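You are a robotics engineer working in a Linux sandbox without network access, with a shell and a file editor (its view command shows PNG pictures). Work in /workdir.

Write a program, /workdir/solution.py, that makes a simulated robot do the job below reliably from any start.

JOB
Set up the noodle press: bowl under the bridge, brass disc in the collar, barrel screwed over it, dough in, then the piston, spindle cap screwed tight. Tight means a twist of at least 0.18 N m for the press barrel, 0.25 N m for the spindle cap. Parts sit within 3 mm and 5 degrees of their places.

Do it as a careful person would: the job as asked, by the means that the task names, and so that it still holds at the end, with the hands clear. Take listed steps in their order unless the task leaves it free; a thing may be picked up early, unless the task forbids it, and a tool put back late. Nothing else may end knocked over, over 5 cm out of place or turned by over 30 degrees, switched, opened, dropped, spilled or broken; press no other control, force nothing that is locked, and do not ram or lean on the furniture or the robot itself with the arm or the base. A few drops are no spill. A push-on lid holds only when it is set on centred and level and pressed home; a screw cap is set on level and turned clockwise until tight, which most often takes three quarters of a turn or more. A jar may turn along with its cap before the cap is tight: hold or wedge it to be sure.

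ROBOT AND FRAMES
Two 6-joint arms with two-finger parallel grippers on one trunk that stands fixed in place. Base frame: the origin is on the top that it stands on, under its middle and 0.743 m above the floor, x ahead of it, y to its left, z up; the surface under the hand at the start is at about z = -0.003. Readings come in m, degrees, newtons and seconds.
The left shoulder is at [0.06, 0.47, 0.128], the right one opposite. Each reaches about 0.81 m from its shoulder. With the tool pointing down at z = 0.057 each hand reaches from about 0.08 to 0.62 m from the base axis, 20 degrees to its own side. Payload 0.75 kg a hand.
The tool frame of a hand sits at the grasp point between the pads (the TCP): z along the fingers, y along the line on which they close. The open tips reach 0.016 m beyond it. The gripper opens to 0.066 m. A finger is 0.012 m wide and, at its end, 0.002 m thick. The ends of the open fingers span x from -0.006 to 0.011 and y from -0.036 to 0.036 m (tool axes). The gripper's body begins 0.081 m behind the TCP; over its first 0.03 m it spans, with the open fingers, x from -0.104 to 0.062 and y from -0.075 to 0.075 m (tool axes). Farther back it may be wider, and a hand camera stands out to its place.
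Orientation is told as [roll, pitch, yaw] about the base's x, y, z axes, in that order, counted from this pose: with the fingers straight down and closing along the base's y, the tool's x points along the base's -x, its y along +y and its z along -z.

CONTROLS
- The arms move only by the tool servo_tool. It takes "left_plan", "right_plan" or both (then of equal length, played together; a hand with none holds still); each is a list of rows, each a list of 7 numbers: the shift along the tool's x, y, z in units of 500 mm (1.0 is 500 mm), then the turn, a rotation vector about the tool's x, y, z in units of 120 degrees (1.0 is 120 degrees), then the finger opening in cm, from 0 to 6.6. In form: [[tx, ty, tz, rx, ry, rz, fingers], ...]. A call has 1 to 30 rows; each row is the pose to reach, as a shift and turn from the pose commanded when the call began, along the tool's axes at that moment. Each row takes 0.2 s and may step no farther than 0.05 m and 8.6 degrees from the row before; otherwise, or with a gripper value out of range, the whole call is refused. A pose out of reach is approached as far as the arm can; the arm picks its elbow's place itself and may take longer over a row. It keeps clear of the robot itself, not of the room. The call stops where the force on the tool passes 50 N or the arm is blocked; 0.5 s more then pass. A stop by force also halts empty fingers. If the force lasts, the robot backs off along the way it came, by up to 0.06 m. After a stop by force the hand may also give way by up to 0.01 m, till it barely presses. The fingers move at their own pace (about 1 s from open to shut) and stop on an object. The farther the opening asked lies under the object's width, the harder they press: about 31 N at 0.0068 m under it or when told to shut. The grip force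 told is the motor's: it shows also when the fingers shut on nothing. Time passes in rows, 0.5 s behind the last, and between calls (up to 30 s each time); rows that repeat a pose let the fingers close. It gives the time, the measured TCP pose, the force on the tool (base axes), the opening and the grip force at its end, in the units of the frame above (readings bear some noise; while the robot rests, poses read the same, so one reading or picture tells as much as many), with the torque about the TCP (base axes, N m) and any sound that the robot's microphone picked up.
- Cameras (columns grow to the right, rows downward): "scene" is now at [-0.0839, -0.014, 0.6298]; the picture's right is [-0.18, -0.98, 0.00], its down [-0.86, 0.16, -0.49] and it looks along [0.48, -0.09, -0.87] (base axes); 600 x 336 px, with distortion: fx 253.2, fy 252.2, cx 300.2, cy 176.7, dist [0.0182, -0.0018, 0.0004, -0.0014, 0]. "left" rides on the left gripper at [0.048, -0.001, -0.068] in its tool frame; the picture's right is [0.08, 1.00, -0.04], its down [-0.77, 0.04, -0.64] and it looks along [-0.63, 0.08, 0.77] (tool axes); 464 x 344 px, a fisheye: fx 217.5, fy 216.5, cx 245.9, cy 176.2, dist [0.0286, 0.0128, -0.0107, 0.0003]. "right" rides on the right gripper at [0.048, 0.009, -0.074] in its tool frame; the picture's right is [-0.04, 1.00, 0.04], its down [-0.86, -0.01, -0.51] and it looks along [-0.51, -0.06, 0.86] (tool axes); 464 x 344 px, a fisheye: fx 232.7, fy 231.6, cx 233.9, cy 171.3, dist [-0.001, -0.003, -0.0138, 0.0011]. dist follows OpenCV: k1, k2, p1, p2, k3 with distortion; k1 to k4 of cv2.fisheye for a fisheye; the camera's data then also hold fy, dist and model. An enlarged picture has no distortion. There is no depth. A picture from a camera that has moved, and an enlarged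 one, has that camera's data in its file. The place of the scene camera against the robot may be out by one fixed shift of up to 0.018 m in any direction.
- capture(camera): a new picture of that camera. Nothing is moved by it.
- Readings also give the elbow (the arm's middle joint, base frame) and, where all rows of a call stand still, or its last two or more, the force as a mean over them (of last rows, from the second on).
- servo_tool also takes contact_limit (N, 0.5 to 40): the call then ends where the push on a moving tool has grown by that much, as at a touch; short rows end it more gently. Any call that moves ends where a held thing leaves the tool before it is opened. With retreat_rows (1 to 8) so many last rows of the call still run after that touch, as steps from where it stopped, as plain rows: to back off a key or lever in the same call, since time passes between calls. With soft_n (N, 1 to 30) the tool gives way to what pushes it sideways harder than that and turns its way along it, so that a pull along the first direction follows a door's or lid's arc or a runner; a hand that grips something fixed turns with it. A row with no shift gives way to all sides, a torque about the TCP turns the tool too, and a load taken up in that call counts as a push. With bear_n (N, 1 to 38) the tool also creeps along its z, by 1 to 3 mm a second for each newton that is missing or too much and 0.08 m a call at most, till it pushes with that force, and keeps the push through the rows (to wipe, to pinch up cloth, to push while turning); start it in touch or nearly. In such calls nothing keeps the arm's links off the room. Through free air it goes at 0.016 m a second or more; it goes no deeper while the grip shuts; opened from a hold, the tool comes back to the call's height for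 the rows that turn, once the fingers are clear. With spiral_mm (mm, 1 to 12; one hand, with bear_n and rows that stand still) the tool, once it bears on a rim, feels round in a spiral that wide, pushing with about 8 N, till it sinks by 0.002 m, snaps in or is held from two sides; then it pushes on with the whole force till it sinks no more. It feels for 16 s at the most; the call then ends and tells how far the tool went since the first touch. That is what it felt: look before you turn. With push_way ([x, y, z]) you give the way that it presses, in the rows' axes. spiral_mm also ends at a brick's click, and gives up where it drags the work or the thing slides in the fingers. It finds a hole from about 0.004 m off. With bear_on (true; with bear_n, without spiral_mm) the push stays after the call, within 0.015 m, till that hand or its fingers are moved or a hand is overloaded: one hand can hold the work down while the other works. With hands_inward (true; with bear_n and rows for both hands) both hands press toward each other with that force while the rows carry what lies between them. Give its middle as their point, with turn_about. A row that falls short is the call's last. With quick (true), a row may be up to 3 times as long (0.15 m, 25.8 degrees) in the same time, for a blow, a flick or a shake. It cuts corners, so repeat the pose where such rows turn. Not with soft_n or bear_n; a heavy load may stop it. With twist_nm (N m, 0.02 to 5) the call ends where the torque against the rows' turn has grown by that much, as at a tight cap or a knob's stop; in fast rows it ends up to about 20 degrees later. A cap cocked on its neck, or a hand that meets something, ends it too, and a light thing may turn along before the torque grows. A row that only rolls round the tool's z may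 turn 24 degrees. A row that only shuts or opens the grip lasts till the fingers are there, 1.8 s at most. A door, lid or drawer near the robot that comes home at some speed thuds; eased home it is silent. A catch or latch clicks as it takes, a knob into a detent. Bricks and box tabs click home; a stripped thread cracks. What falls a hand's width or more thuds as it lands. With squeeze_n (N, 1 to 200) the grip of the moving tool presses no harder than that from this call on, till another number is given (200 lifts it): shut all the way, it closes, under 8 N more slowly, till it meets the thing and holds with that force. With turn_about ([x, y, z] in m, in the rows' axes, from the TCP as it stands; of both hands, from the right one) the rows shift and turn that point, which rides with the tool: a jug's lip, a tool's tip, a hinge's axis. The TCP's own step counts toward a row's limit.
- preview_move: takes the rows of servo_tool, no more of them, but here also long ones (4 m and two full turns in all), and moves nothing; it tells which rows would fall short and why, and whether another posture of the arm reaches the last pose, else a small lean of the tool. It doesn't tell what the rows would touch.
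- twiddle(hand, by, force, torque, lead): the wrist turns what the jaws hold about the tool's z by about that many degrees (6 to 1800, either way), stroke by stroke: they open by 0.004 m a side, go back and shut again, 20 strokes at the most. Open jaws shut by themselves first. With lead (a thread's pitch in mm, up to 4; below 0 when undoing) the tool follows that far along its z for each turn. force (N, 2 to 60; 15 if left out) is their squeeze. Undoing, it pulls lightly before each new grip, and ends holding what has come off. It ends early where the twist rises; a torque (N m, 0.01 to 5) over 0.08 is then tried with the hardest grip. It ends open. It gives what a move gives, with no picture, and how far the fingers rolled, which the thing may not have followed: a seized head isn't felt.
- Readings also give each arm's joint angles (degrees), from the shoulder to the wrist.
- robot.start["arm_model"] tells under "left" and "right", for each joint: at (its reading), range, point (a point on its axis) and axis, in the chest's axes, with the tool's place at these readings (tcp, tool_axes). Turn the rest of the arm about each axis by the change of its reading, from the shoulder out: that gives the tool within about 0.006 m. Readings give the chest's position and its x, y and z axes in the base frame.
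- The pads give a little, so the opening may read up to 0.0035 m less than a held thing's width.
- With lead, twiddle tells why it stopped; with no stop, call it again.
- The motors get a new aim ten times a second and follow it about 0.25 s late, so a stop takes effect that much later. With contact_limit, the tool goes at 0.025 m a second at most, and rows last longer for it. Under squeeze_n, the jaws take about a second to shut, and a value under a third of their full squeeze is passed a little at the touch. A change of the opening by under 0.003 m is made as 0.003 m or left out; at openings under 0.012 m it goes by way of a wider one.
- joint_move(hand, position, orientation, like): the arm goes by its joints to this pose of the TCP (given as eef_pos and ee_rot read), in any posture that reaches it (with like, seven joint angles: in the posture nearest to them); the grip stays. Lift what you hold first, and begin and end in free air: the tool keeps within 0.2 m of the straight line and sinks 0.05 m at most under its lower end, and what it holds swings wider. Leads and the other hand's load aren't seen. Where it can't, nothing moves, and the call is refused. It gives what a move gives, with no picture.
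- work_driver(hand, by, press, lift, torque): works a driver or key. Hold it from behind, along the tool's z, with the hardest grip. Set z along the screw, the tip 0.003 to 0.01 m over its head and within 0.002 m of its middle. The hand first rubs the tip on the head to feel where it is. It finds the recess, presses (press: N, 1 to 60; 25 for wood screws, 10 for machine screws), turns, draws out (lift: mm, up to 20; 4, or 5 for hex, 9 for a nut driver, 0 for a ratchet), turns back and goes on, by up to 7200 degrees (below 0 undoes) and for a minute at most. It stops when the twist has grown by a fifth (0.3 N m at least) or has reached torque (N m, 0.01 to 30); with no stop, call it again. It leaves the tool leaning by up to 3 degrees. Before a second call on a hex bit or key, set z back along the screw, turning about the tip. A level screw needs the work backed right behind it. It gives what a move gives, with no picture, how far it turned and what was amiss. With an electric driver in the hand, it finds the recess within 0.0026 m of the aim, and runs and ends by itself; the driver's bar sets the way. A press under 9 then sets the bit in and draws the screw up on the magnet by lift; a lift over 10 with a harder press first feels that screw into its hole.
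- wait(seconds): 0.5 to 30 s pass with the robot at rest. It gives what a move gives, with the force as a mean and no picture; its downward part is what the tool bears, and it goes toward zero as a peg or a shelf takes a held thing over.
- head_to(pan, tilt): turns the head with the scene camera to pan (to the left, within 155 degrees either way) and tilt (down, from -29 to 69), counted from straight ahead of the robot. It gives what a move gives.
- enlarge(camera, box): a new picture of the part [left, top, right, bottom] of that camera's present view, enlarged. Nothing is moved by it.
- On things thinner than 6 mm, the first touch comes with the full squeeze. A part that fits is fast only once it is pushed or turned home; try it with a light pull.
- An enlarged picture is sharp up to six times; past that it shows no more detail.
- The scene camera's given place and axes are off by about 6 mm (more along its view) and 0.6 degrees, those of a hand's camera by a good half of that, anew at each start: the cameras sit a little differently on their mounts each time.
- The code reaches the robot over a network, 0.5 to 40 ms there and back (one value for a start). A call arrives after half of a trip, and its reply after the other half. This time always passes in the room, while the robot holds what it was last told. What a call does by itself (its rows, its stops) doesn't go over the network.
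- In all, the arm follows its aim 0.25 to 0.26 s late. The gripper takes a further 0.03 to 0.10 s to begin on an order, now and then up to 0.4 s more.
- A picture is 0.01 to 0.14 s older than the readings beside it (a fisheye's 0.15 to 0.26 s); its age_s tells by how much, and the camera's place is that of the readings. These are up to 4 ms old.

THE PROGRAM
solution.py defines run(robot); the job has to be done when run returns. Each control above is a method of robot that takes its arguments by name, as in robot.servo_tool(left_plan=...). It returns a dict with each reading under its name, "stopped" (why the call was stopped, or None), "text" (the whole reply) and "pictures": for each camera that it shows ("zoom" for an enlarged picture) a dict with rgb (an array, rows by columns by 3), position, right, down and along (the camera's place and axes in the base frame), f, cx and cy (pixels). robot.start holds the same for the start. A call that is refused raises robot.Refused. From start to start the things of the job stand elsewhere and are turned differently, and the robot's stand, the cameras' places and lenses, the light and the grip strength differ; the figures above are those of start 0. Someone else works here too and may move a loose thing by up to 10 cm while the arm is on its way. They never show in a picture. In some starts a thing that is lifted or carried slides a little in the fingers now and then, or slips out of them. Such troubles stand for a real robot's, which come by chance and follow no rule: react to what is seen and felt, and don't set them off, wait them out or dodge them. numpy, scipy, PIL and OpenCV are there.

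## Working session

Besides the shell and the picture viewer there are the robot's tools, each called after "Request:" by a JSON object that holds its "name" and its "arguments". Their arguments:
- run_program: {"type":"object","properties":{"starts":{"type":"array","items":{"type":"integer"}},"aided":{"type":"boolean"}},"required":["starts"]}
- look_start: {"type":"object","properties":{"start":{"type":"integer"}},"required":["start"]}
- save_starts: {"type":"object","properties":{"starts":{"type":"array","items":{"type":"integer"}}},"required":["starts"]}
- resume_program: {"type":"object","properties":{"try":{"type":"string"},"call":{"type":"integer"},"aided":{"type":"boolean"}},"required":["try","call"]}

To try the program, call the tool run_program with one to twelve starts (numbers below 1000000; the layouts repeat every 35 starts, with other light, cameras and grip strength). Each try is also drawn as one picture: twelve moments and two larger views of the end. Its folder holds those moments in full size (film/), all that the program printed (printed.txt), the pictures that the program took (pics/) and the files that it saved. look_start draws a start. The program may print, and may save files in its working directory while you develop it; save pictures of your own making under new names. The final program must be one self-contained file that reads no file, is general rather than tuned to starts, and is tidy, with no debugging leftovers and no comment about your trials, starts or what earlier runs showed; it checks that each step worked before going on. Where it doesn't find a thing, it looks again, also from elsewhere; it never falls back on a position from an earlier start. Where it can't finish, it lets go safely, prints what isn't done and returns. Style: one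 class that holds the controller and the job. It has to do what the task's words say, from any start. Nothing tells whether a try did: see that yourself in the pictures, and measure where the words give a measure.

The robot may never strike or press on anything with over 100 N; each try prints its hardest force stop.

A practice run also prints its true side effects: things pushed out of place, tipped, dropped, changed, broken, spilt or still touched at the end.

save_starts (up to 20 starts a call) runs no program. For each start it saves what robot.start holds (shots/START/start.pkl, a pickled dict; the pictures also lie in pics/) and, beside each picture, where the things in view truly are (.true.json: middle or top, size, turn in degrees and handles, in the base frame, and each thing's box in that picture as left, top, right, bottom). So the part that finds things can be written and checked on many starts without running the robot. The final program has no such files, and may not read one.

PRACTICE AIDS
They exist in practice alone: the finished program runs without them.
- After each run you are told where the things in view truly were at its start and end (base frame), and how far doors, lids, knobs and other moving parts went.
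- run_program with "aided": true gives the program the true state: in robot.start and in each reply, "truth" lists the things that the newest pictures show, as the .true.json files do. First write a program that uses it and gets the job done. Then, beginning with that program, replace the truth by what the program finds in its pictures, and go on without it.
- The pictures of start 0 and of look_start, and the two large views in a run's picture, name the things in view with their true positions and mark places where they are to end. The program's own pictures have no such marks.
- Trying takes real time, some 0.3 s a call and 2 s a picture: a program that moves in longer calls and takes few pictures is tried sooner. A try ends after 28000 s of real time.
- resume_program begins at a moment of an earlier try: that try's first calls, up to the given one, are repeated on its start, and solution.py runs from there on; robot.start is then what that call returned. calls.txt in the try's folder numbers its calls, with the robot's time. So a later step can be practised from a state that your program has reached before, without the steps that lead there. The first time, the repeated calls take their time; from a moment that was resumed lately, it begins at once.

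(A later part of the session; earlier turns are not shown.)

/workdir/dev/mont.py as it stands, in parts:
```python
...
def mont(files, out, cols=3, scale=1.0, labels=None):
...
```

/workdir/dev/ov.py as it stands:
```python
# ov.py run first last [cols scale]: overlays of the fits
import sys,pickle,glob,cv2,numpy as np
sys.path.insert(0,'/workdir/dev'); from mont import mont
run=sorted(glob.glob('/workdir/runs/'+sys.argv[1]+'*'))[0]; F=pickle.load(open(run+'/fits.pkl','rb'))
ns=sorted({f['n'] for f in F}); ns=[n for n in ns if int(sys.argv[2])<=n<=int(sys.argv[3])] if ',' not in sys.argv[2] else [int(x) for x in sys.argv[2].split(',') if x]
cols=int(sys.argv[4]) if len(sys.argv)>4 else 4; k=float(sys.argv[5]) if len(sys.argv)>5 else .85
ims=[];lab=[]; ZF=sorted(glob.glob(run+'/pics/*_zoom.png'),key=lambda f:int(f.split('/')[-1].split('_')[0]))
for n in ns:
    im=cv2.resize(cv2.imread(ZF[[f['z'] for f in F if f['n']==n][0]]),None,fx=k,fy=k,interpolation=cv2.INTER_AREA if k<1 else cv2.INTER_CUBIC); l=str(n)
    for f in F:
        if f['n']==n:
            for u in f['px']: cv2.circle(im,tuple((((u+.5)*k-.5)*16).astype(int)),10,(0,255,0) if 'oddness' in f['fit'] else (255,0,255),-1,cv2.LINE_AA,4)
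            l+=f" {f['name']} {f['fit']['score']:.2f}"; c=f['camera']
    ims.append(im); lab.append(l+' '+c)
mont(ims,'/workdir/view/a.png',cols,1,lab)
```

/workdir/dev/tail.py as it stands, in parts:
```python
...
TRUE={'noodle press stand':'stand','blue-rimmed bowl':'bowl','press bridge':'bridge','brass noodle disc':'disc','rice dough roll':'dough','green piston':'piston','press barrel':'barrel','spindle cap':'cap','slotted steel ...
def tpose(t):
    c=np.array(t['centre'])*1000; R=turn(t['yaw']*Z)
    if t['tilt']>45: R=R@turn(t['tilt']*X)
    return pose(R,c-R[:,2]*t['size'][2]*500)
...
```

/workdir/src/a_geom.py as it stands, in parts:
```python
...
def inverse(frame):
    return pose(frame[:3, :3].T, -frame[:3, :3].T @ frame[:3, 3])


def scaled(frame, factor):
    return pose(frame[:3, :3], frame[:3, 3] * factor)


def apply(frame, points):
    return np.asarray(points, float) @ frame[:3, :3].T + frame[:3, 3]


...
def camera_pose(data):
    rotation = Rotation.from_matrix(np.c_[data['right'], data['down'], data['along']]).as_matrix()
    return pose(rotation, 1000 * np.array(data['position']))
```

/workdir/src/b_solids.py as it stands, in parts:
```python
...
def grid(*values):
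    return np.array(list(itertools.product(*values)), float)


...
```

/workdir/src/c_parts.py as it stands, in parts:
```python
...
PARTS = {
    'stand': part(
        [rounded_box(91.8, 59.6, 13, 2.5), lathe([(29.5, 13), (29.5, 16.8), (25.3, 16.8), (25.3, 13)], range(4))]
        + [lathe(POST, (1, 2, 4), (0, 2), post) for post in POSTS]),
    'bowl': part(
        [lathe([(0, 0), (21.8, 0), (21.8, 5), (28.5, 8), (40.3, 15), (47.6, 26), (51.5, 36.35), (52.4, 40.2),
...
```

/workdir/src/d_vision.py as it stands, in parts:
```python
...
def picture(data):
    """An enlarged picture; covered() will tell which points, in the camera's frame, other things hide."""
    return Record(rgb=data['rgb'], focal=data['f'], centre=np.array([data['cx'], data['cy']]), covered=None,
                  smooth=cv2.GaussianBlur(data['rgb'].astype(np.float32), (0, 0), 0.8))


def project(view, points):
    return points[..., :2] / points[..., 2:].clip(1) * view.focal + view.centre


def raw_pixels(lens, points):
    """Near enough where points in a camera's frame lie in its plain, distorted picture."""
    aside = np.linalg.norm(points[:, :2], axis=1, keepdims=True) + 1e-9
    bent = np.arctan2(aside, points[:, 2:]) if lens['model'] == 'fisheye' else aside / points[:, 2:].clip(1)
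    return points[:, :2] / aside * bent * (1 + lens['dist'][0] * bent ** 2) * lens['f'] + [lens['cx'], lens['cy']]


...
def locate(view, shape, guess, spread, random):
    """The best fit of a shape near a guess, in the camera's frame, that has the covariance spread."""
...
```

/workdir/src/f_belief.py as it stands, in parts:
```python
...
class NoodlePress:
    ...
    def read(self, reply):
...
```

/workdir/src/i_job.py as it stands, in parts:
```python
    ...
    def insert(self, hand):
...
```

Request:
{"name": "run_program", "arguments": {"starts": [2,9,13,15,18,20,23,29,31,34,39,6], "aided": true}}

```text
start 2: the program ran to its end; ended at 8 s after 19 calls; force stops 0; side effects: none; picture: runs/018_start2/film.png
truly, at the start (base frame, m): noodle press stand middle [0.359, -0.098, 0.048], turned 177.0 degrees; blue-rimmed bowl middle [0.229, -0.357, 0.025], turned -51.0 degrees; press bridge middle [0.15, -0.147, 0.01], turned 110.0 degrees; brass noodle disc middle [0.491, 0.198, 0.011], turned -119.0 degrees; rice dough roll middle [0.485, 0.053, 0.024], turned -120.0 degrees; green piston middle [0.365, 0.087, 0.015], turned -86.0 degrees; press barrel middle [0.312, 0.033, 0.029], turned 35.0 degrees; spindle cap middle [0.367, 0.31, 0.014], turned -85.0 degrees; slotted steel disc middle [0.427, 0.035, 0.011], turned 92.0 degrees; blue board middle [0.332, -0.047, -0.001], turned 92.0 degrees
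truly, at the end (base frame, m): noodle press stand middle [0.359, -0.098, 0.048], turned 177.0 degrees; blue-rimmed bowl middle [0.229, -0.357, 0.025], turned -51.0 degrees; press bridge middle [0.15, -0.147, 0.01], turned 110.0 degrees; brass noodle disc middle [0.491, 0.198, 0.011], turned -119.0 degrees; rice dough roll middle [0.485, 0.053, 0.024], turned -120.0 degrees; green piston middle [0.365, 0.087, 0.015], turned -86.0 degrees; press barrel middle [0.312, 0.033, 0.029], turned 35.0 degrees; spindle cap middle [0.367, 0.31, 0.014], turned -85.0 degrees; red gift box left inner wall middle [0.343, 0.755, -0.005], turned to -0.0 degrees (shut 90.0, open 0.0); red gift box left wall top middle [0.341, 0.787, -0.005], turned to -0.0 degrees (shut 90.0, open 0.0)
truly, parts that move: red gift box left inner wall turns from 90 (shut) to 0 (open) degrees: -0 at the start, -0 to -0 on the way, -0 at the end; red gift box left wall top turns from 90 (shut) to 0 (open) degrees: -0 at the start, -0 to -0 on the way, -0 at the end

start 9: the program ran to its end; ended at 8 s after 19 calls; force stops 0; side effects: none; picture: runs/018_start9/film.png
truly, at the start (base frame, m): noodle press stand middle [0.154, 0.053, 0.046], turned -86.0 degrees; blue-rimmed bowl middle [0.214, -0.22, 0.025], turned -171.0 degrees; press bridge middle [0.441, -0.109, 0.012], turned 172.0 degrees; brass noodle disc middle [0.526, 0.309, 0.01], turned 151.0 degrees; rice dough roll middle [0.36, 0.182, 0.025], turned 108.0 degrees; green piston middle [0.472, 0.221, 0.015], turned 161.0 degrees; press barrel middle [0.331, -0.018, 0.03], turned -102.0 degrees; spindle cap middle [0.289, 0.371, 0.018], turned 33.0 degrees; blue board middle [0.333, 0.031, -0.002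], turned 82.0 degrees; slotted steel disc middle [0.437, 0.097, 0.01], turned 82.0 degrees
truly, at the end (base frame, m): noodle press stand middle [0.154, 0.053, 0.046], turned -86.0 degrees; blue-rimmed bowl middle [0.214, -0.22, 0.025], turned -171.0 degrees; press bridge middle [0.441, -0.109, 0.012], turned 172.0 degrees; brass noodle disc middle [0.526, 0.309, 0.01], turned 151.0 degrees; rice dough roll middle [0.36, 0.182, 0.025], turned 108.0 degrees; green piston middle [0.472, 0.221, 0.015], turned 161.0 degrees; press barrel middle [0.331, -0.018, 0.03], turned -102.0 degrees; spindle cap middle [0.289, 0.371, 0.018], turned 33.0 degrees; red gift box left inner wall middle [0.482, 0.757, -0.005], turned to -0.0 degrees (shut 90.0, open 0.0); slotted steel disc middle [0.437, 0.097, 0.01], turned 82.0 degrees
truly, parts that move: red gift box left inner wall turns from 90 (shut) to 0 (open) degrees: -0 at the start, -0 to -0 on the way, -0 at the end

start 13: the program ran to its end; ended at 8 s after 19 calls; force stops 0; side effects: none; picture: runs/018_start13/film.png
truly, at the start (base frame, m): noodle press stand middle [0.271, 0.019, 0.049], turned 53.0 degrees; blue-rimmed bowl middle [0.264, -0.263, 0.027], turned -4.0 degrees; press bridge middle [0.414, -0.227, 0.014], turned -65.0 degrees; brass noodle disc middle [0.154, -0.223, 0.013], turned -74.0 degrees; rice dough roll middle [0.437, 0.345, 0.015], turned -7.0 degrees; green piston middle [0.452, 0.157, 0.017], turned 5.0 degrees; press barrel middle [0.323, 0.346, 0.021], turned 83.0 degrees; spindle cap middle [0.278, 0.161, 0.03], turned 8.0 degrees; blue board middle [0.314, -0.038, 0.001], turned 83.0 degrees; slotted steel disc middle [0.419, 0.031, 0.013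], turned 83.0 degrees; red gift box left inner wall middle [0.467, 0.707, -0.002], turned to -0.0 degrees (shut 90.0, open 0.0)
truly, at the end (base frame, m): noodle press stand middle [0.271, 0.019, 0.049], turned 53.0 degrees; blue-rimmed bowl middle [0.264, -0.263, 0.027], turned -4.0 degrees; press bridge middle [0.414, -0.227, 0.014], turned -65.0 degrees; brass noodle disc middle [0.154, -0.223, 0.013], turned -74.0 degrees; rice dough roll middle [0.437, 0.345, 0.015], turned -7.0 degrees; green piston middle [0.452, 0.157, 0.017], turned 5.0 degrees; press barrel middle [0.323, 0.346, 0.021], turned 83.0 degrees; spindle cap middle [0.278, 0.161, 0.03], turned 8.0 degrees; red gift box left inner wall middle [0.467, 0.707, -0.002], turned to -0.0 degrees (shut 90.0, open 0.0); red gift box left wall top middle [0.471, 0.739, -0.002], turned to -0.0 degrees (shut 90.0, open 0.0); red gift box left back ear middle [0.399, 0.792, -0.002], turned to 0.0 degrees (shut 90.0, open 0.0); red gift box left outer wall middle [0.474, 0.772, -0.002], turned to -0.0 degrees (shut 90.0, open 0.0); red gift box left lid wing middle [0.322, 0.809, -0.002], turned to 0.0 degrees (shut 90.0, open 0.0)
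truly, parts that move: red gift box left inner wall turns from 90 (shut) to 0 (open) degrees: -0 at the start, -0 to -0 on the way, -0 at the end; red gift box left wall top turns from 90 (shut) to 0 (open) degrees: -0 at the start, -0 to -0 on the way, -0 at the end; red gift box left back ear turns from 90 (shut) to 0 (open) degrees: 0 at the start, 0 to 0 on the way, 0 at the end; red gift box left outer wall turns from 90 (shut) to 0 (open) degrees: -0 at the start, -0 to -0 on the way, -0 at the end; red gift box left lid wing turns from 90 (shut) to 0 (open) degrees: 0 at the start, 0 to 0 on the way, 0 at the end

start 15: the program ran to its end; ended at 8 s after 19 calls; force stops 0; side effects: none; picture: runs/018_start15/film.png
truly, at the start (base frame, m): noodle press stand middle [0.447, -0.208, 0.053], turned 113.0 degrees; blue-rimmed bowl middle [0.185, -0.208, 0.028], turned -135.0 degrees; press bridge middle [0.396, 0.002, 0.015], turned 89.0 degrees; brass noodle disc middle [0.459, 0.019, 0.013], turned -83.0 degrees; rice dough roll middle [0.092, 0.183, 0.019], turned 135.0 degrees; green piston middle [0.444, 0.297, 0.014], turned 33.0 degrees; press barrel middle [0.32, 0.211, 0.033], turned -130.0 degrees; spindle cap middle [0.33, 0.415, 0.018], turned 84.0 degrees; slotted steel disc middle [0.382, 0.124, 0.013], turned 99.0 degrees; blue board middle [0.303, 0.029, 0.001], turned 99.0 degrees
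truly, at the end (base frame, m): noodle press stand middle [0.447, -0.208, 0.053], turned 113.0 degrees; blue-rimmed bowl middle [0.185, -0.208, 0.028], turned -135.0 degrees; press bridge middle [0.396, 0.002, 0.015], turned 89.0 degrees; brass noodle disc middle [0.459, 0.019, 0.013], turned -83.0 degrees; rice dough roll middle [0.092, 0.183, 0.019], turned 135.0 degrees; green piston middle [0.444, 0.297, 0.014], turned 33.0 degrees; press barrel middle [0.32, 0.211, 0.033], turned -130.0 degrees; spindle cap middle [0.33, 0.415, 0.018], turned 84.0 degrees; slotted steel disc middle [0.382, 0.124, 0.013], turned 99.0 degrees

start 18: the program ran to its end; ended at 8 s after 19 calls; force stops 0; side effects: none; picture: runs/018_start18/film.png
truly, at the start (base frame, m): noodle press stand middle [0.314, -0.006, 0.047], turned 137.0 degrees; blue-rimmed bowl middle [0.265, -0.379, 0.024], turned -135.0 degrees; press bridge middle [0.472, -0.287, 0.011], turned 58.0 degrees; brass noodle disc middle [0.23, -0.295, 0.01], turned -168.0 degrees; rice dough roll middle [0.295, -0.181, 0.023], turned 160.0 degrees; green piston middle [0.474, 0.153, 0.014], turned -23.0 degrees; press barrel middle [0.419, 0.297, 0.02], turned 121.0 degrees; spindle cap middle [0.323, 0.269, 0.012], turned -64.0 degrees; slotted steel disc middle [0.458, -0.031, 0.01], turned 93.0 degrees; blue board middle [0.367, -0.115, -0.002], turned 93.0 degrees
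truly, at the end (base frame, m): noodle press stand middle [0.314, -0.006, 0.047], turned 137.0 degrees; blue-rimmed bowl middle [0.265, -0.379, 0.024], turned -135.0 degrees; press bridge middle [0.472, -0.287, 0.011], turned 58.0 degrees; brass noodle disc middle [0.23, -0.295, 0.01], turned -168.0 degrees; rice dough roll middle [0.295, -0.181, 0.023], turned 160.0 degrees; green piston middle [0.474, 0.153, 0.014], turned -23.0 degrees; press barrel middle [0.419, 0.297, 0.02], turned 121.0 degrees; spindle cap middle [0.323, 0.269, 0.012], turned -64.0 degrees; red gift box left inner wall middle [0.398, 0.654, -0.006], turned to -0.0 degrees (shut 90.0, open 0.0); red gift box left wall top middle [0.397, 0.686, -0.006], turned to -0.0 degrees (shut 90.0, open 0.0); red gift box left outer wall middle [0.395, 0.719, -0.006], turned to -0.0 degrees (shut 90.0, open 0.0); red gift box left back ear middle [0.318, 0.728, -0.006], turned to 0.0 degrees (shut 90.0, open 0.0); red gift box left lid wing middle [0.239, 0.732, -0.006], turned to 0.0 degrees (shut 90.0, open 0.0); red gift box left front ear middle [0.472, 0.734, -0.006], turned to -0.0 degrees (shut 90.0, open 0.0); blue board middle [0.367, -0.115, -0.002], turned 93.0 degrees
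truly, parts that move: red gift box left inner wall turns from 90 (shut) to 0 (open) degrees: -0 at the start, -0 to -0 on the way, -0 at the end; red gift box left wall top turns from 90 (shut) to 0 (open) degrees: -0 at the start, -0 to -0 on the way, -0 at the end; red gift box left outer wall turns from 90 (shut) to 0 (open) degrees: -0 at the start, -0 to -0 on the way, -0 at the end; red gift box left back ear turns from 90 (shut) to 0 (open) degrees: 0 at the start, 0 to 0 on the way, 0 at the end; red gift box left front ear turns from 90 (shut) to 0 (open) degrees: -0 at the start, -0 to -0 on the way, -0 at the end; red gift box left lid wing turns from 90 (shut) to 0 (open) degrees: 0 at the start, 0 to 0 on the way, 0 at the end

start 20: the program ran to its end; ended at 9 s after 19 calls; force stops 0; side effects: none; picture: runs/018_start20/film.png
truly, at the start (base frame, m): noodle press stand middle [0.196, -0.022, 0.054], turned -71.0 degrees; blue-rimmed bowl middle [0.167, -0.286, 0.03], turned -111.0 degrees; press bridge middle [0.369, -0.259, 0.017], turned 117.0 degrees; brass noodle disc middle [0.327, 0.237, 0.015], turned 164.0 degrees; rice dough roll middle [0.266, 0.095, 0.03], turned 142.0 degrees; green piston middle [0.194, 0.306, 0.02], turned -176.0 degrees; press barrel middle [0.343, 0.102, 0.035], turned -114.0 degrees; spindle cap middle [0.201, 0.201, 0.028], turned -14.0 degrees; blue board middle [0.291, -0.047, 0.003], turned 82.0 degrees; slotted steel disc middle [0.394, 0.02, 0.015], turned 82.0 degrees
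truly, at the end (base frame, m): noodle press stand middle [0.196, -0.022, 0.054], turned -71.0 degrees; blue-rimmed bowl middle [0.167, -0.286, 0.03], turned -111.0 degrees; press bridge middle [0.369, -0.259, 0.017], turned 117.0 degrees; brass noodle disc middle [0.327, 0.237, 0.015], turned 164.0 degrees; rice dough roll middle [0.266, 0.095, 0.03], turned 142.0 degrees; green piston middle [0.194, 0.306, 0.02], turned -176.0 degrees; press barrel middle [0.343, 0.102, 0.035], turned -114.0 degrees; spindle cap middle [0.201, 0.201, 0.028], turned -14.0 degrees; red gift box left inner wall middle [0.42, 0.734, 0.0], turned to -0.0 degrees (shut 90.0, open 0.0); red gift box left wall top middle [0.422, 0.766, 0.0], turned to -0.0 degrees (shut 90.0, open 0.0); red gift box left outer wall middle [0.424, 0.799, 0.0], turned to -0.0 degrees (shut 90.0, open 0.0); red gift box left back ear middle [0.348, 0.815, 0.0], turned to 0.0 degrees (shut 90.0, open 0.0)
truly, parts that move: red gift box left inner wall turns from 90 (shut) to 0 (open) degrees: -0 at the start, -0 to -0 on the way, -0 at the end; red gift box left wall top turns from 90 (shut) to 0 (open) degrees: -0 at the start, -0 to -0 on the way, -0 at the end; red gift box left outer wall turns from 90 (shut) to 0 (open) degrees: -0 at the start, -0 to -0 on the way, -0 at the end; red gift box left back ear turns from 90 (shut) to 0 (open) degrees: 0 at the start, 0 to 0 on the way, 0 at the end

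start 23: the program ran to its end; ended at 7 s after 19 calls; force stops 0; side effects: none; picture: runs/018_start23/film.png
truly, at the start (base frame, m): noodle press stand middle [0.2, 0.088, 0.048], turned -165.0 degrees; blue-rimmed bowl middle [0.223, -0.154, 0.024], turned -57.0 degrees; press bridge middle [0.382, -0.088, 0.011], turned 98.0 degrees; brass noodle disc middle [0.428, 0.348, 0.009], turned -142.0 degrees; rice dough roll middle [0.448, 0.19, 0.024], turned -79.0 degrees; green piston middle [0.315, 0.193, 0.014], turned 104.0 degrees; press barrel middle [0.267, 0.297, 0.029], turned -35.0 degrees; spindle cap middle [0.321, 0.43, 0.016], turned 179.0 degrees; blue board middle [0.279, 0.049, -0.003], turned 81.0 degrees; slotted steel disc middle [0.388, 0.113, 0.009], turned 81.0 degrees
truly, at the end (base frame, m): noodle press stand middle [0.2, 0.088, 0.048], turned -165.0 degrees; blue-rimmed bowl middle [0.223, -0.154, 0.024], turned -57.0 degrees; press bridge middle [0.382, -0.088, 0.011], turned 98.0 degrees; brass noodle disc middle [0.428, 0.348, 0.009], turned -142.0 degrees; rice dough roll middle [0.448, 0.19, 0.024], turned -79.0 degrees; green piston middle [0.315, 0.193, 0.014], turned 104.0 degrees; press barrel middle [0.267, 0.297, 0.029], turned -35.0 degrees; spindle cap middle [0.321, 0.43, 0.016], turned 179.0 degrees; slotted steel disc middle [0.388, 0.113, 0.009], turned 81.0 degrees

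start 29: the program ran to its end; ended at 8 s after 19 calls; force stops 0; side effects: none; picture: runs/018_start29/film.png
truly, at the start (base frame, m): noodle press stand middle [0.236, -0.028, 0.053], turned -162.0 degrees; blue-rimmed bowl middle [0.26, -0.285, 0.029], turned -132.0 degrees; press bridge middle [0.426, -0.21, 0.016], turned 173.0 degrees; brass noodle disc middle [0.491, -0.114, 0.014], turned 57.0 degrees; rice dough roll middle [0.279, 0.314, 0.019], turned -138.0 degrees; green piston middle [0.117, 0.156, 0.019], turned -131.0 degrees; press barrel middle [0.357, 0.157, 0.034], turned -6.0 degrees; spindle cap middle [0.257, 0.221, 0.027], turned -145.0 degrees; blue board middle [0.317, -0.061, 0.002], turned 102.0 degrees; slotted steel disc middle [0.397, 0.037, 0.014], turned 102.0 degrees
truly, at the end (base frame, m): noodle press stand middle [0.236, -0.028, 0.053], turned -162.0 degrees; blue-rimmed bowl middle [0.26, -0.285, 0.029], turned -132.0 degrees; press bridge middle [0.426, -0.21, 0.016], turned 173.0 degrees; brass noodle disc middle [0.491, -0.114, 0.014], turned 57.0 degrees; rice dough roll middle [0.279, 0.314, 0.019], turned -138.0 degrees; green piston middle [0.117, 0.156, 0.019], turned -131.0 degrees; press barrel middle [0.357, 0.157, 0.034], turned -6.0 degrees; spindle cap middle [0.257, 0.221, 0.027], turned -145.0 degrees; red gift box left inner wall middle [0.356, 0.707, -0.001], turned to -0.0 degrees (shut 90.0, open 0.0); red gift box left wall top middle [0.354, 0.739, -0.001], turned to -0.0 degrees (shut 90.0, open 0.0); red gift box left outer wall middle [0.352, 0.772, -0.001], turned to -0.0 degrees (shut 90.0, open 0.0); red gift box left back ear middle [0.274, 0.778, -0.001],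 turned to 0.0 degrees (shut 90.0, open 0.0); red gift box left front ear middle [0.428, 0.789, -0.001], turned to -0.0 degrees (shut 90.0, open 0.0); red gift box left lid wing middle [0.195, 0.78, -0.001], turned to 0.0 degrees (shut 90.0, open 0.0)
truly, parts that move: red gift box left inner wall turns from 90 (shut) to 0 (open) degrees: -0 at the start, -0 to -0 on the way, -0 at the end; red gift box left wall top turns from 90 (shut) to 0 (open) degrees: -0 at the start, -0 to -0 on the way, -0 at the end; red gift box left outer wall turns from 90 (shut) to 0 (open) degrees: -0 at the start, -0 to -0 on the way, -0 at the end; red gift box left back ear turns from 90 (shut) to 0 (open) degrees: 0 at the start, 0 to 0 on the way, 0 at the end; red gift box left front ear turns from 90 (shut) to 0 (open) degrees: -0 at the start, -0 to -0 on the way, -0 at the end; red gift box left lid wing turns from 90 (shut) to 0 (open) degrees: 0 at the start, 0 to 0 on the way, 0 at the end

start 31: the program ran to its end; ended at 8 s after 19 calls; force stops 0; side effects: none; picture: runs/018_start31/film.png
truly, at the start (base frame, m): noodle press stand middle [0.241, 0.05, 0.055], turned -106.0 degrees; blue-rimmed bowl middle [0.218, -0.3, 0.031], turned 161.0 degrees; press bridge middle [0.387, -0.228, 0.018], turned -49.0 degrees; brass noodle disc middle [0.373, 0.012, 0.017], turned 73.0 degrees; rice dough roll middle [0.533, -0.029, 0.019], turned 85.0 degrees; green piston middle [0.438, 0.272, 0.021], turned -126.0 degrees; press barrel middle [0.325, 0.205, 0.036], turned 70.0 degrees; spindle cap middle [0.335, 0.336, 0.026], turned 114.0 degrees; blue board middle [0.315, -0.005, 0.005], turned 89.0 degrees; slotted steel disc middle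 [0.411, 0.076, 0.017], turned 89.0 degrees
truly, at the end (base frame, m): noodle press stand middle [0.241, 0.05, 0.055], turned -106.0 degrees; blue-rimmed bowl middle [0.218, -0.3, 0.031], turned 161.0 degrees; press bridge middle [0.387, -0.228, 0.018], turned -49.0 degrees; brass noodle disc middle [0.373, 0.012, 0.017], turned 73.0 degrees; rice dough roll middle [0.533, -0.029, 0.019], turned 85.0 degrees; green piston middle [0.438, 0.272, 0.021], turned -126.0 degrees; press barrel middle [0.325, 0.205, 0.036], turned 70.0 degrees; spindle cap middle [0.335, 0.336, 0.026], turned 114.0 degrees; red gift box left inner wall middle [0.395, 0.76, 0.001], turned to -0.0 degrees (shut 90.0, open 0.0); red gift box left wall top middle [0.395, 0.792, 0.001], turned to -0.0 degrees (shut 90.0, open 0.0)
truly, parts that move: red gift box left inner wall turns from 90 (shut) to 0 (open) degrees: -0 at the start, -0 to -0 on the way, -0 at the end; red gift box left wall top turns from 90 (shut) to 0 (open) degrees: -0 at the start, -0 to -0 on the way, -0 at the end

start 34: the program ran to its end; ended at 8 s after 19 calls; force stops 0; side effects: none; picture: runs/018_start34/film.png
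truly, at the start (base frame, m): noodle press stand middle [0.258, -0.118, 0.049], turned -88.0 degrees; blue-rimmed bowl middle [0.272, -0.338, 0.025], turned -112.0 degrees; press bridge middle [0.449, -0.214, 0.012], turned -90.0 degrees; brass noodle disc middle [0.514, -0.09, 0.001], turned 53.0 degrees; rice dough roll middle [0.134, 0.143, 0.015], turned 172.0 degrees; green piston middle [0.193, 0.231, 0.015], turned -178.0 degrees; press barrel middle [0.317, 0.112, 0.03], turned 129.0 degrees; spindle cap middle [0.143, 0.07, 0.018], turned -164.0 degrees; slotted steel disc middle [0.419, 0.001, 0.01], turned 92.0 degrees; blue board middle [0.329, -0.084, -0.002], turned 92.0 degrees
truly, at the end (base frame, m): noodle press stand middle [0.258, -0.118, 0.049], turned -88.0 degrees; blue-rimmed bowl middle [0.272, -0.338, 0.025], turned -112.0 degrees; press bridge middle [0.449, -0.214, 0.012], turned -90.0 degrees; brass noodle disc middle [0.514, -0.09, 0.001], turned 53.0 degrees; rice dough roll middle [0.134, 0.143, 0.015], turned 172.0 degrees; green piston middle [0.193, 0.231, 0.015], turned -178.0 degrees; press barrel middle [0.317, 0.112, 0.03], turned 129.0 degrees; spindle cap middle [0.143, 0.07, 0.018], turned -164.0 degrees; red gift box left inner wall middle [0.373, 0.693, -0.005], turned to -0.0 degrees (shut 90.0, open 0.0); red gift box left wall top middle [0.373, 0.725, -0.005], turned to -0.0 degrees (shut 90.0, open 0.0); red gift box left outer wall middle [0.373, 0.758, -0.005], turned to -0.0 degrees (shut 90.0, open 0.0); red gift box left back ear middle [0.296, 0.769, -0.005], turned to 0.0 degrees (shut 90.0, open 0.0); red gift box left front ear middle [0.45, 0.77, -0.005], turned to -0.0 degrees (shut 90.0, open 0.0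); red gift box left lid wing middle [0.218, 0.777, -0.005], turned to 0.0 degrees (shut 90.0, open 0.0); blue board middle [0.329, -0.084, -0.002], turned 92.0 degrees
truly, parts that move: red gift box left inner wall turns from 90 (shut) to 0 (open) degrees: -0 at the start, -0 to -0 on the way, -0 at the end; red gift box left wall top turns from 90 (shut) to 0 (open) degrees: -0 at the start, -0 to -0 on the way, -0 at the end; red gift box left outer wall turns from 90 (shut) to 0 (open) degrees: -0 at the start, -0 to -0 on the way, -0 at the end; red gift box left back ear turns from 90 (shut) to 0 (open) degrees: 0 at the start, 0 to 0 on the way, 0 at the end; red gift box left front ear turns from 90 (shut) to 0 (open) degrees: -0 at the start, -0 to -0 on the way, -0 at the end; red gift box left lid wing turns from 90 (shut) to 0 (open) degrees: 0 at the start, 0 to 0 on the way, 0 at the end

start 39: the program ran to its end; ended at 9 s after 19 calls; force stops 0; side effects: none; picture: runs/018_start39/film.png
truly, at the start (base frame, m): noodle press stand middle [0.232, 0.059, 0.053], turned 109.0 degrees; blue-rimmed bowl middle [0.176, -0.256, 0.029], turned -134.0 degrees; press bridge middle [0.437, -0.237, 0.016], turned 102.0 degrees; brass noodle disc middle [0.536, -0.058, 0.012], turned 64.0 degrees; rice dough roll middle [0.526, -0.008, 0.029], turned 176.0 degrees; green piston middle [0.245, 0.274, 0.019], turned 111.0 degrees; press barrel middle [0.508, 0.271, 0.029], turned -116.0 degrees; spindle cap middle [0.379, 0.092, 0.027], turned -91.0 degrees; blue board middle [0.353, -0.06, 0.003], turned 84.0 degrees; slotted steel disc middle [0.459, 0.008, 0.015], turned 84.0 degrees
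truly, at the end (base frame, m): noodle press stand middle [0.232, 0.059, 0.053], turned 109.0 degrees; blue-rimmed bowl middle [0.176, -0.256, 0.029], turned -134.0 degrees; press bridge middle [0.437, -0.237, 0.016], turned 102.0 degrees; brass noodle disc middle [0.536, -0.058, 0.012], turned 64.0 degrees; rice dough roll middle [0.526, -0.008, 0.029], turned 176.0 degrees; green piston middle [0.245, 0.274, 0.019], turned 111.0 degrees; press barrel middle [0.508, 0.271, 0.029], turned -116.0 degrees; spindle cap middle [0.379, 0.092, 0.027], turned -91.0 degrees; red gift box left inner wall middle [0.449, 0.671, 0.0], turned to -0.0 degrees (shut 90.0, open 0.0); red gift box left wall top middle [0.462, 0.701, 0.0], turned to -0.0 degrees (shut 90.0, open 0.0); red gift box left outer wall middle [0.475, 0.731, 0.0], turned to -0.0 degrees (shut 90.0, open 0.0); red gift box left back ear middle [0.409, 0.772, 0.0], turned to 0.0 degrees (shut 90.0, open 0.0); red gift box left front ear middle [0.55, 0.711, 0.0], turned to -0.0 degrees (shut 90.0, open 0.0); red gift box left lid wing middle [0.34, 0.811, 0.0], turned to 0.0 degrees (shut 90.0, open 0.0)
truly, parts that move: red gift box left inner wall turns from 90 (shut) to 0 (open) degrees: -0 at the start, -0 to -0 on the way, -0 at the end; red gift box left wall top turns from 90 (shut) to 0 (open) degrees: -0 at the start, -0 to -0 on the way, -0 at the end; red gift box left outer wall turns from 90 (shut) to 0 (open) degrees: -0 at the start, -0 to -0 on the way, -0 at the end; red gift box left back ear turns from 90 (shut) to 0 (open) degrees: 0 at the start, 0 to 0 on the way, 0 at the end; red gift box left front ear turns from 90 (shut) to 0 (open) degrees: -0 at the start, -0 to -0 on the way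, -0 at the end; red gift box left lid wing turns from 90 (shut) to 0 (open) degrees: 0 at the start, 0 to 0 on the way, 0 at the end

start 6: the program ran to its end; ended at 8 s after 19 calls; force stops 0; side effects: none; picture: runs/018_start6/film.png
truly, at the start (base frame, m): noodle press stand middle [0.254, 0.194, 0.051], turned -2.0 degrees; blue-rimmed bowl middle [0.253, -0.062, 0.027], turned -152.0 degrees; press bridge middle [0.421, -0.187, 0.014], turned 105.0 degrees; brass noodle disc middle [0.18, -0.164, 0.013], turned 119.0 degrees; rice dough roll middle [0.419, 0.154, 0.027], turned -145.0 degrees; green piston middle [0.498, 0.233, 0.017], turned 128.0 degrees; press barrel middle [0.292, 0.431, 0.023], turned 76.0 degrees; spindle cap middle [0.452, 0.336, 0.021], turned -176.0 degrees; blue board middle [0.34, -0.026, 0.0], turned 88.0 degrees; slotted steel disc middle [0.437, 0.054, 0.013], turned 88.0 degrees
truly, at the end (base frame, m): noodle press stand middle [0.254, 0.194, 0.051], turned -2.0 degrees; blue-rimmed bowl middle [0.253, -0.062, 0.027], turned -152.0 degrees; press bridge middle [0.421, -0.187, 0.014], turned 105.0 degrees; brass noodle disc middle [0.18, -0.164, 0.013], turned 119.0 degrees; rice dough roll middle [0.419, 0.154, 0.027], turned -145.0 degrees; green piston middle [0.498, 0.233, 0.017], turned 128.0 degrees; press barrel middle [0.292, 0.431, 0.023], turned 76.0 degrees; spindle cap middle [0.452, 0.336, 0.021], turned -176.0 degrees; red gift box left lid wing middle [0.346, 0.735, -0.003], turned to 0.0 degrees (shut 90.0, open 0.0); red gift box left back ear middle [0.419, 0.764, -0.003], turned to 0.0 degrees (shut 90.0, open 0.0); red gift box left inner wall middle [0.523,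 0.731, -0.003], turned to -0.0 degrees (shut 90.0, open 0.0); red gift box tuck flap middle [0.238, 0.784, -0.003], turned to -0.0 degrees (shut 90.0, open 0.0); red gift box left wall top middle [0.508, 0.759, -0.003], turned to -0.0 degrees (shut 90.0, open 0.0)
truly, parts that move: red gift box left lid wing turns from 90 (shut) to 0 (open) degrees: 0 at the start, 0 to 0 on the way, 0 at the end; red gift box left back ear turns from 90 (shut) to 0 (open) degrees: 0 at the start, 0 to 0 on the way, 0 at the end; red gift box left inner wall turns from 90 (shut) to 0 (open) degrees: -0 at the start, -0 to -0 on the way, -0 at the end; red gift box tuck flap turns from 90 (shut) to 0 (open) degrees: -0 at the start, -0 to -0 on the way, -0 at the end; red gift box left wall top turns from 90 (shut) to 0 (open) degrees: -0 at the start, -0 to -0 on the way, -0 at the end
```

```bash
cd /workdir && cat > dev/sv0.py <<'E'
import sys,glob,pickle
sys.path.insert(0,'/workdir/dev'); from mont import mont
exec(''.join(open(f).read() for f in sorted(glob.glob('/workdir/src/[a-e]_*.py'))))
ims=[];lab=[]
for f in sorted(glob.glob('runs/018_*/survey.pkl')):
    d=pickle.load(open(f,'rb')); E=camera_pose(d['raw'])
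    u,v=np.meshgrid(np.arange(1120),np.arange(660)); P=np.stack([660-v,560-u,0*u],-1); C=apply(inverse(E),P)
    M=np.zeros((660,1120,3),np.uint8)
    for t in d['tiles']:
        cv2.remap(t['rgb'],np.float32(project(Record(**t),C)),None,cv2.INTER_LINEAR,dst=M,borderMode=cv2.BORDER_TRANSPARENT)
    ims.append(M[...,::-1].copy()); lab.append(f.split('/')[1]); print(lab[-1],[round(t['focal']) for t in d['tiles']],d['raw']['position'],d['raw']['f'])
mont(ims,'view/a.png',3,.55,lab); cv2.imwrite('view/b.png',ims[8])
E
python3 dev/sv0.py; cat runs/018_start2/log.txt
```

```text
018_start13 [728, 726, 730, 1068, 1080, 1071] [-0.0844  0.      0.6282] 268.5
018_start15 [717, 730, 723, 1069, 1070, 1066] [-8.440e-02 -1.000e-04  6.283e-01] 272.1
018_start18 [730, 727, 730, 1069, 1072, 1068] [-8.440e-02 -2.000e-04  6.282e-01] 275.9
018_start2 [725, 724, 730, 1077, 1064, 1063] [-8.460e-02 -1.000e-04  6.282e-01] 259.6
018_start20 [724, 730, 726, 1052, 1067, 1055] [-0.0846  0.      0.6281] 298.8
018_start23 [721, 733, 723, 1072, 1078, 1074] [-0.0844  0.      0.6283] 262.4
018_start29 [724, 730, 724, 1052, 1066, 1052] [-8.460e-02  1.000e-04  6.281e-01] 237.4
018_start31 [730, 729, 728, 1075, 1077, 1075] [-0.0845 -0.      0.6282] 289.3
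018_start34 [723, 729, 717, 1056, 1058, 1072] [-8.460e-02 -1.000e-04  6.282e-01] 218.6
018_start39 [714, 730, 721, 1061, 1070, 1062] [-8.440e-02  1.000e-04  6.283e-01] 254.9
018_start6 [724, 730, 731, 1075, 1060, 1074] [-8.450e-02  2.000e-04  6.281e-01] 258.3
018_start9 [725, 728, 727, 1082, 1084, 1084] [-8.430e-02  2.000e-04  6.284e-01] 235.2
 1 move left n15 t3.8 [-2.7 358.2 39.9] miss [-1.5 0.1 -1.2 -1. 0.1 -0.] F [6.5, -1.6, 3.8] Mz 0.02 w 66.0 
 2 move right n10 t6.5 [53.8 -236.3 -46.1] miss [-0.4 -4.2 -1.5 0.5 0.2 -0.4] F [5.7, 0.0, 2.2] Mz -0.02 w 66.0 
[]
== 19 t7.5 real11 cpu1 end
```

View /workdir/view/a.png

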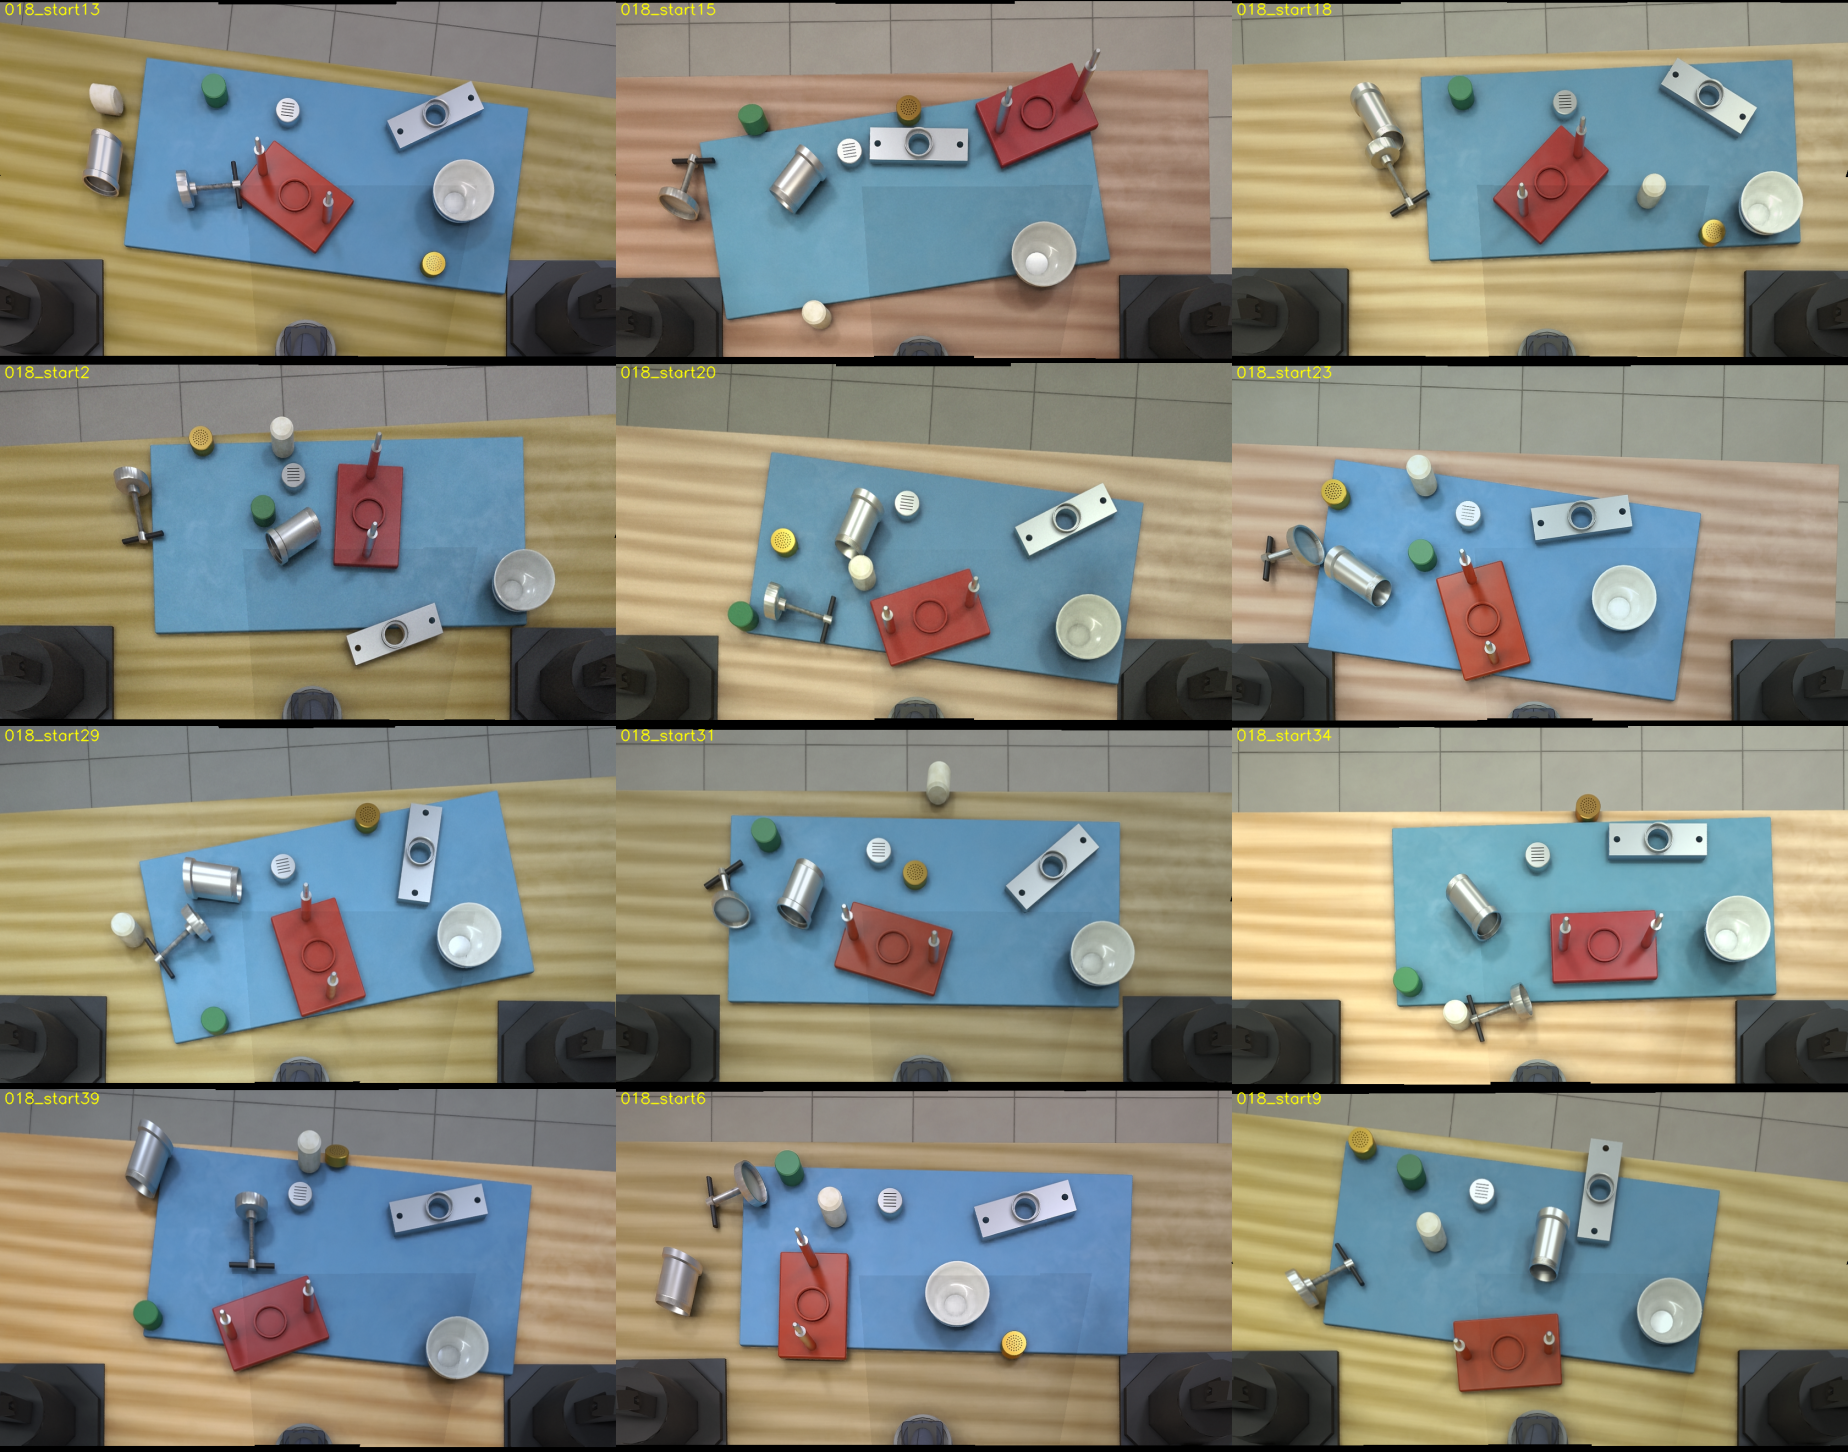

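```bash
cd /workdir && cat > dev/sv1.py <<'E'
import sys,glob,pickle
exec(''.join(open(f).read() for f in sorted(glob.glob('/workdir/src/*.py')))+open('dev/tail.py').read())
S={}
for f in sorted(glob.glob('runs/018_*/survey.pkl')):
    d=pickle.load(open(f,'rb')); E=camera_pose(d['raw']); T={TRUE.get(t['name'],t['name']):t for t in d['start']['truth']}
    size=T['bridge']['size'][0]/.170; out=[]
    for n,z in d['zoom'].items():
        v=picture(dict(rgb=z['rgb'],f=z['focal'],cx=z['centre'][0],cy=z['centre'][1])); v.covered=lambda p:np.zeros(len(p),bool)
        g=scaled(inverse(E)@tpose(T[n]),1/size); fit=locate(v,PARTS[n].shape,g,np.diag([10,10,10,3,3,3.])**2,np.random.default_rng(0))
        px=project(v,apply(fit.place,PARTS[n].skin)).astype(int); c=z['rgb'][px[:,1].clip(0,331),px[:,0].clip(0,599)].astype(float)+10
        l=np.log(c[:,[0,2]]/c[:,1:2]); S.setdefault(n,[]).append([*np.median(l,0),*(np.percentile(l,85,0)-np.percentile(l,15,0)),np.median(c[:,1]),fit.score]); out.append((n,round(fit.score,2),T[n]['tilt']))
    b=raw_pixels(d['raw'],apply(inverse(E),grid(range(250,400,10),range(-200,200,10),[0]))).astype(int); c=d['raw']['rgb'][b[:,1],b[:,0]]+10.
    S.setdefault('board',[]).append([*np.median(np.log(c[:,[0,2]]/c[:,1:2]),0),0,0,np.median(c[:,1]),0])
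for n,v in S.items(): print(n,np.min(v,0),np.median(v,0),np.max(v,0))
E
python3 dev/sv1.py; grep -n "dough" runs/016_start0/log.txt | cut -c1-150 | head -20; tail -32 runs/017_start0/log.txt | cut -c1-200
```

```text
stand [ 0.58 -0.28  0.13  0.05 72.    0.7 ] [ 0.67 -0.07  0.25  0.08 87.    0.75] [  0.78   0.08   0.33   0.19 101.     0.8 ]
bowl [ -0.07  -0.12   0.01   0.03 168.     0.62] [ -0.04  -0.03   0.05   0.07 203.5    0.66] [  0.01   0.03   0.17   0.13 242.     0.72]
bridge [ -0.09  -0.04   0.04   0.06 177.     0.6 ] [ -0.06   0.02   0.26   0.13 203.5    0.69] [ -0.01   0.12   0.32   0.19 240.     0.77]
disc [ -0.03  -0.7    0.05   0.05 117.     0.52] [  0.13  -0.59   0.31   0.47 160.     0.71] [  0.25   0.01   0.41   0.57 219.     0.76]
barrel [ -0.07  -0.12   0.12   0.16 121.     0.35] [ -0.04   0.     0.25   0.19 137.5    0.71] [  0.07   0.08   0.37   0.28 158.     0.81]
dough [ -0.07  -0.14   0.04   0.05 129.     0.77] [ -0.01  -0.09   0.07   0.09 174.5    0.88] [  0.06   0.02   0.11   0.21 249.     0.93]
piston [ -0.6   -0.4    0.12   0.08 124.     0.73] [ -0.44  -0.26   0.22   0.22 141.5    0.82] [ -0.4   -0.19   0.41   0.3  178.     0.87]
cap [-0.19 -0.21  0.15  0.15 99.    0.53] [ -0.03  -0.04   0.22   0.21 131.     0.68] [  0.07   0.18   0.35   0.32 158.     0.74]
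spare disc [ -0.08  -0.58   0.3    0.13 140.     0.54] [ -0.04   0.02   0.33   0.17 212.     0.58] [  0.13   0.1    0.4    0.51 255.     0.68]
board [ -0.38   0.08   0.     0.   142.     0.  ] [ -0.35   0.18   0.     0.   161.5    0.  ] [ -0.31   0.27   0.     0.   182.     0.  ]
2:== 231 t339.0 real1 cpu0 checkpoint dough
3:== 231 t339.0 real1 cpu1 dough 2.820027155471294 left
6: 234 look left dough sc 0.87 sh 1.00 odd 0 d [-0.1 1.7 -0.2 0.1 0.2 0.2] err [0.43 -0.4 1.15] tilt 0.3/0 0.14s
8: 236 look left dough sc 0.88 sh 1.00 odd 2 d [-0.8 0.3 0.5 0. -0.1 -0.1] err [0.43 -1. 1.08] tilt 0.2/0 0.04s
14: 241 look left dough sc 0.45 sh 0.69 odd 7 d [4.8 0.2 -1.3 -0.2 0.2 1.3] err [0.7 1.54 1.93] tilt 1.4/0 0.14s
18: 244 look right dough sc 0.55 sh 0.86 odd 18 d [-2.4 -4.8 -4.3 0.7 -1.6 1.6] err [-2.78 -2.18 -0.82] tilt 0.9/1 0.14s
20: 245 look left dough sc 0.40 sh 0.66 odd 1 d [0.4 0. -0. 0.1 0.4 0.5] err [-2.78 -2.19 -0.81] tilt 0.7/1 0.05s
23: 247 look right dough sc 0.44 sh 0.85 odd 9 d [-1.4 -1.7 -2.2 -0. -0.1 0.7] err [-3.24 -2.98 -0.5] tilt 1.2/1 0.05s
25: 248 look left dough sc 0.40 sh 0.65 odd 2 d [0.8 0.2 -0.9 -0.1 0.4 0.5] err [-3.25 -2.88 -0.5] tilt 1.1/1 0.05s
35: 256 look right dough sc 0.50 sh 0.73 odd 2 d [-0.7 -0.5 -0.7 0.2 -0.1 0.5] err [-2.97 -2.98 -0.94] tilt 2.2/2 0.05s
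38: 258 look right dough sc 0.42 sh 0.58 odd 7 d [0.6 2.7 1.9 0. 0.7 -0.4] err [0.44 -0.89 -0.91] tilt 0.8/1 0.05s
42: 261 look right dough sc 0.23 sh 0.82 odd -1 d [-11.9 -0.1 1.6 -0.7 3.9 1.2] err [-0.02 -2.36 51.01] tilt 0.6/0 0.16s
44: 262 look left dough sc 0.43 sh 1.00 odd 28 d [-0.3 -6.8 -9.8 0.1 1.6 1.7] err [-7.69 8.31 49.57] tilt 2.6/0 0.18s
 426 look left bridge sc 0.82 sh 0.26 odd 0 d [0.4 0.1 0.1 -0.1 0.2 0.2] err [-1.13 -1.46 0.49] tilt 0.2/0 0.05s
 426 look left barrel sc 0.71 sh 0.54 odd 0 d [0.1 -0.4 0.4 0. -0. -0.] err [-1.2 -1.14 0.47] tilt 0.7/0 0.05s
 426 look left cap sc 0.76 sh 0.69 odd 0 d [0. 0.1 -0.2 0. 0.1 0.1] err [-0.77 -1.34 -0.34] tilt 0.2/0 0.06s
 427 look right cap sc 0.66 sh 0.85 odd 0 d [0.1 -0.1 -0.5 0.1 0.1 -0.] err [-0.81 -1.37 -0.22] tilt 0.2/0 0.23s
[0.19 0.18 76.72] -57.0 42.0
 427 settled in 0 [0.1 0.3 -0.2 0. 0. 0.3]
 428 move right n4 t623.0 [2.9 8.7 -26.2] miss [0.2 0.1 1.7 0.1 0.1 -0.1] F [0.5, 0.4, 3.6] Mz 0.02 w 25.8 
== 428 t623.0 real157 cpu6 checkpoint last
 429 move right n12 t626.1 [-0.2 -0.1 -1.7] miss [1.4 0.1 -3. -0.1 -0.6 0.3] F [1.7, 1.6, 3.3] Mz 0.06 w 26.2 {'twist_nm': 0.38}
 truth [('cap', [188.0, -79.0, 208.0], -78.0, 0), ('stand', [188.0, -79.0, 51.0], 42.0, 0)]
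STOPPED 431 stopped in row 7 (right hand): the torque grew by the amount asked; the commanded pose is now the measured one
TEXT 431 ['stopped in row 7 (right hand): the torque grew by the amount asked; the commanded pose is now the measured one']
 431 move right n12 t628.5 [-1.4 0. 2.9] miss [-0.5 -0.5 -2. -3.9 -13.6 39.] F [0.1, -1.7, 0.2] Mz 0.24 w 27.4 {'twist_nm': 0.38}
 truth [('cap', [187.0, -78.0, 208.0], -106.0, 1), ('stand', [188.0, -79.0, 51.0], 42.0, 0)]
STOPPED 433 stopped in row 3 (right hand): the held thing left the tool; the commanded pose is now the measured one
TEXT 433 ['stopped in row 3 (right hand): the held thing left the tool; the commanded pose is now the measured one']
 433 move right n3 t630.0 [0. 0. 0.] miss [0.5 -0.1 -0. 0.2 0.9 -2.7] F [-0.4, -0.9, -0.3] Mz 0.0 w 25.1 
Traceback (most recent call last):
 File "solution.py", line 1008, in run
 try: main(s)
 ~~~~^^^
 File "solution.py", line 1030, in main
 if r: s.reach(h,s.frame(h)@spin(-15*Z))
 ~~~~~~~^^^^^^^^^^^^^^^^^^^^^^^^^^
 File "solution.py", line 758, in reach
 self.expect(not self.play(hand, path, touching), 'a move was stopped')
 ~~~~~~~~~~~^^^^^^^^^^^^^^^^^^^^^^^^^^^^^^^^^^^^^^^^^^^^^^^^^^^^^^^^^^^
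 File "solution.py", line 798, in expect
 raise Setback(otherwise)
<run_path>.Setback: a move was stopped

== 433 t630.0 real168 cpu6 end
```

```bash
cd /workdir && python3 dev/ov.py 016 236,241,244,247,256,261,262, 0 4 .8
```

```text
(no output)
```

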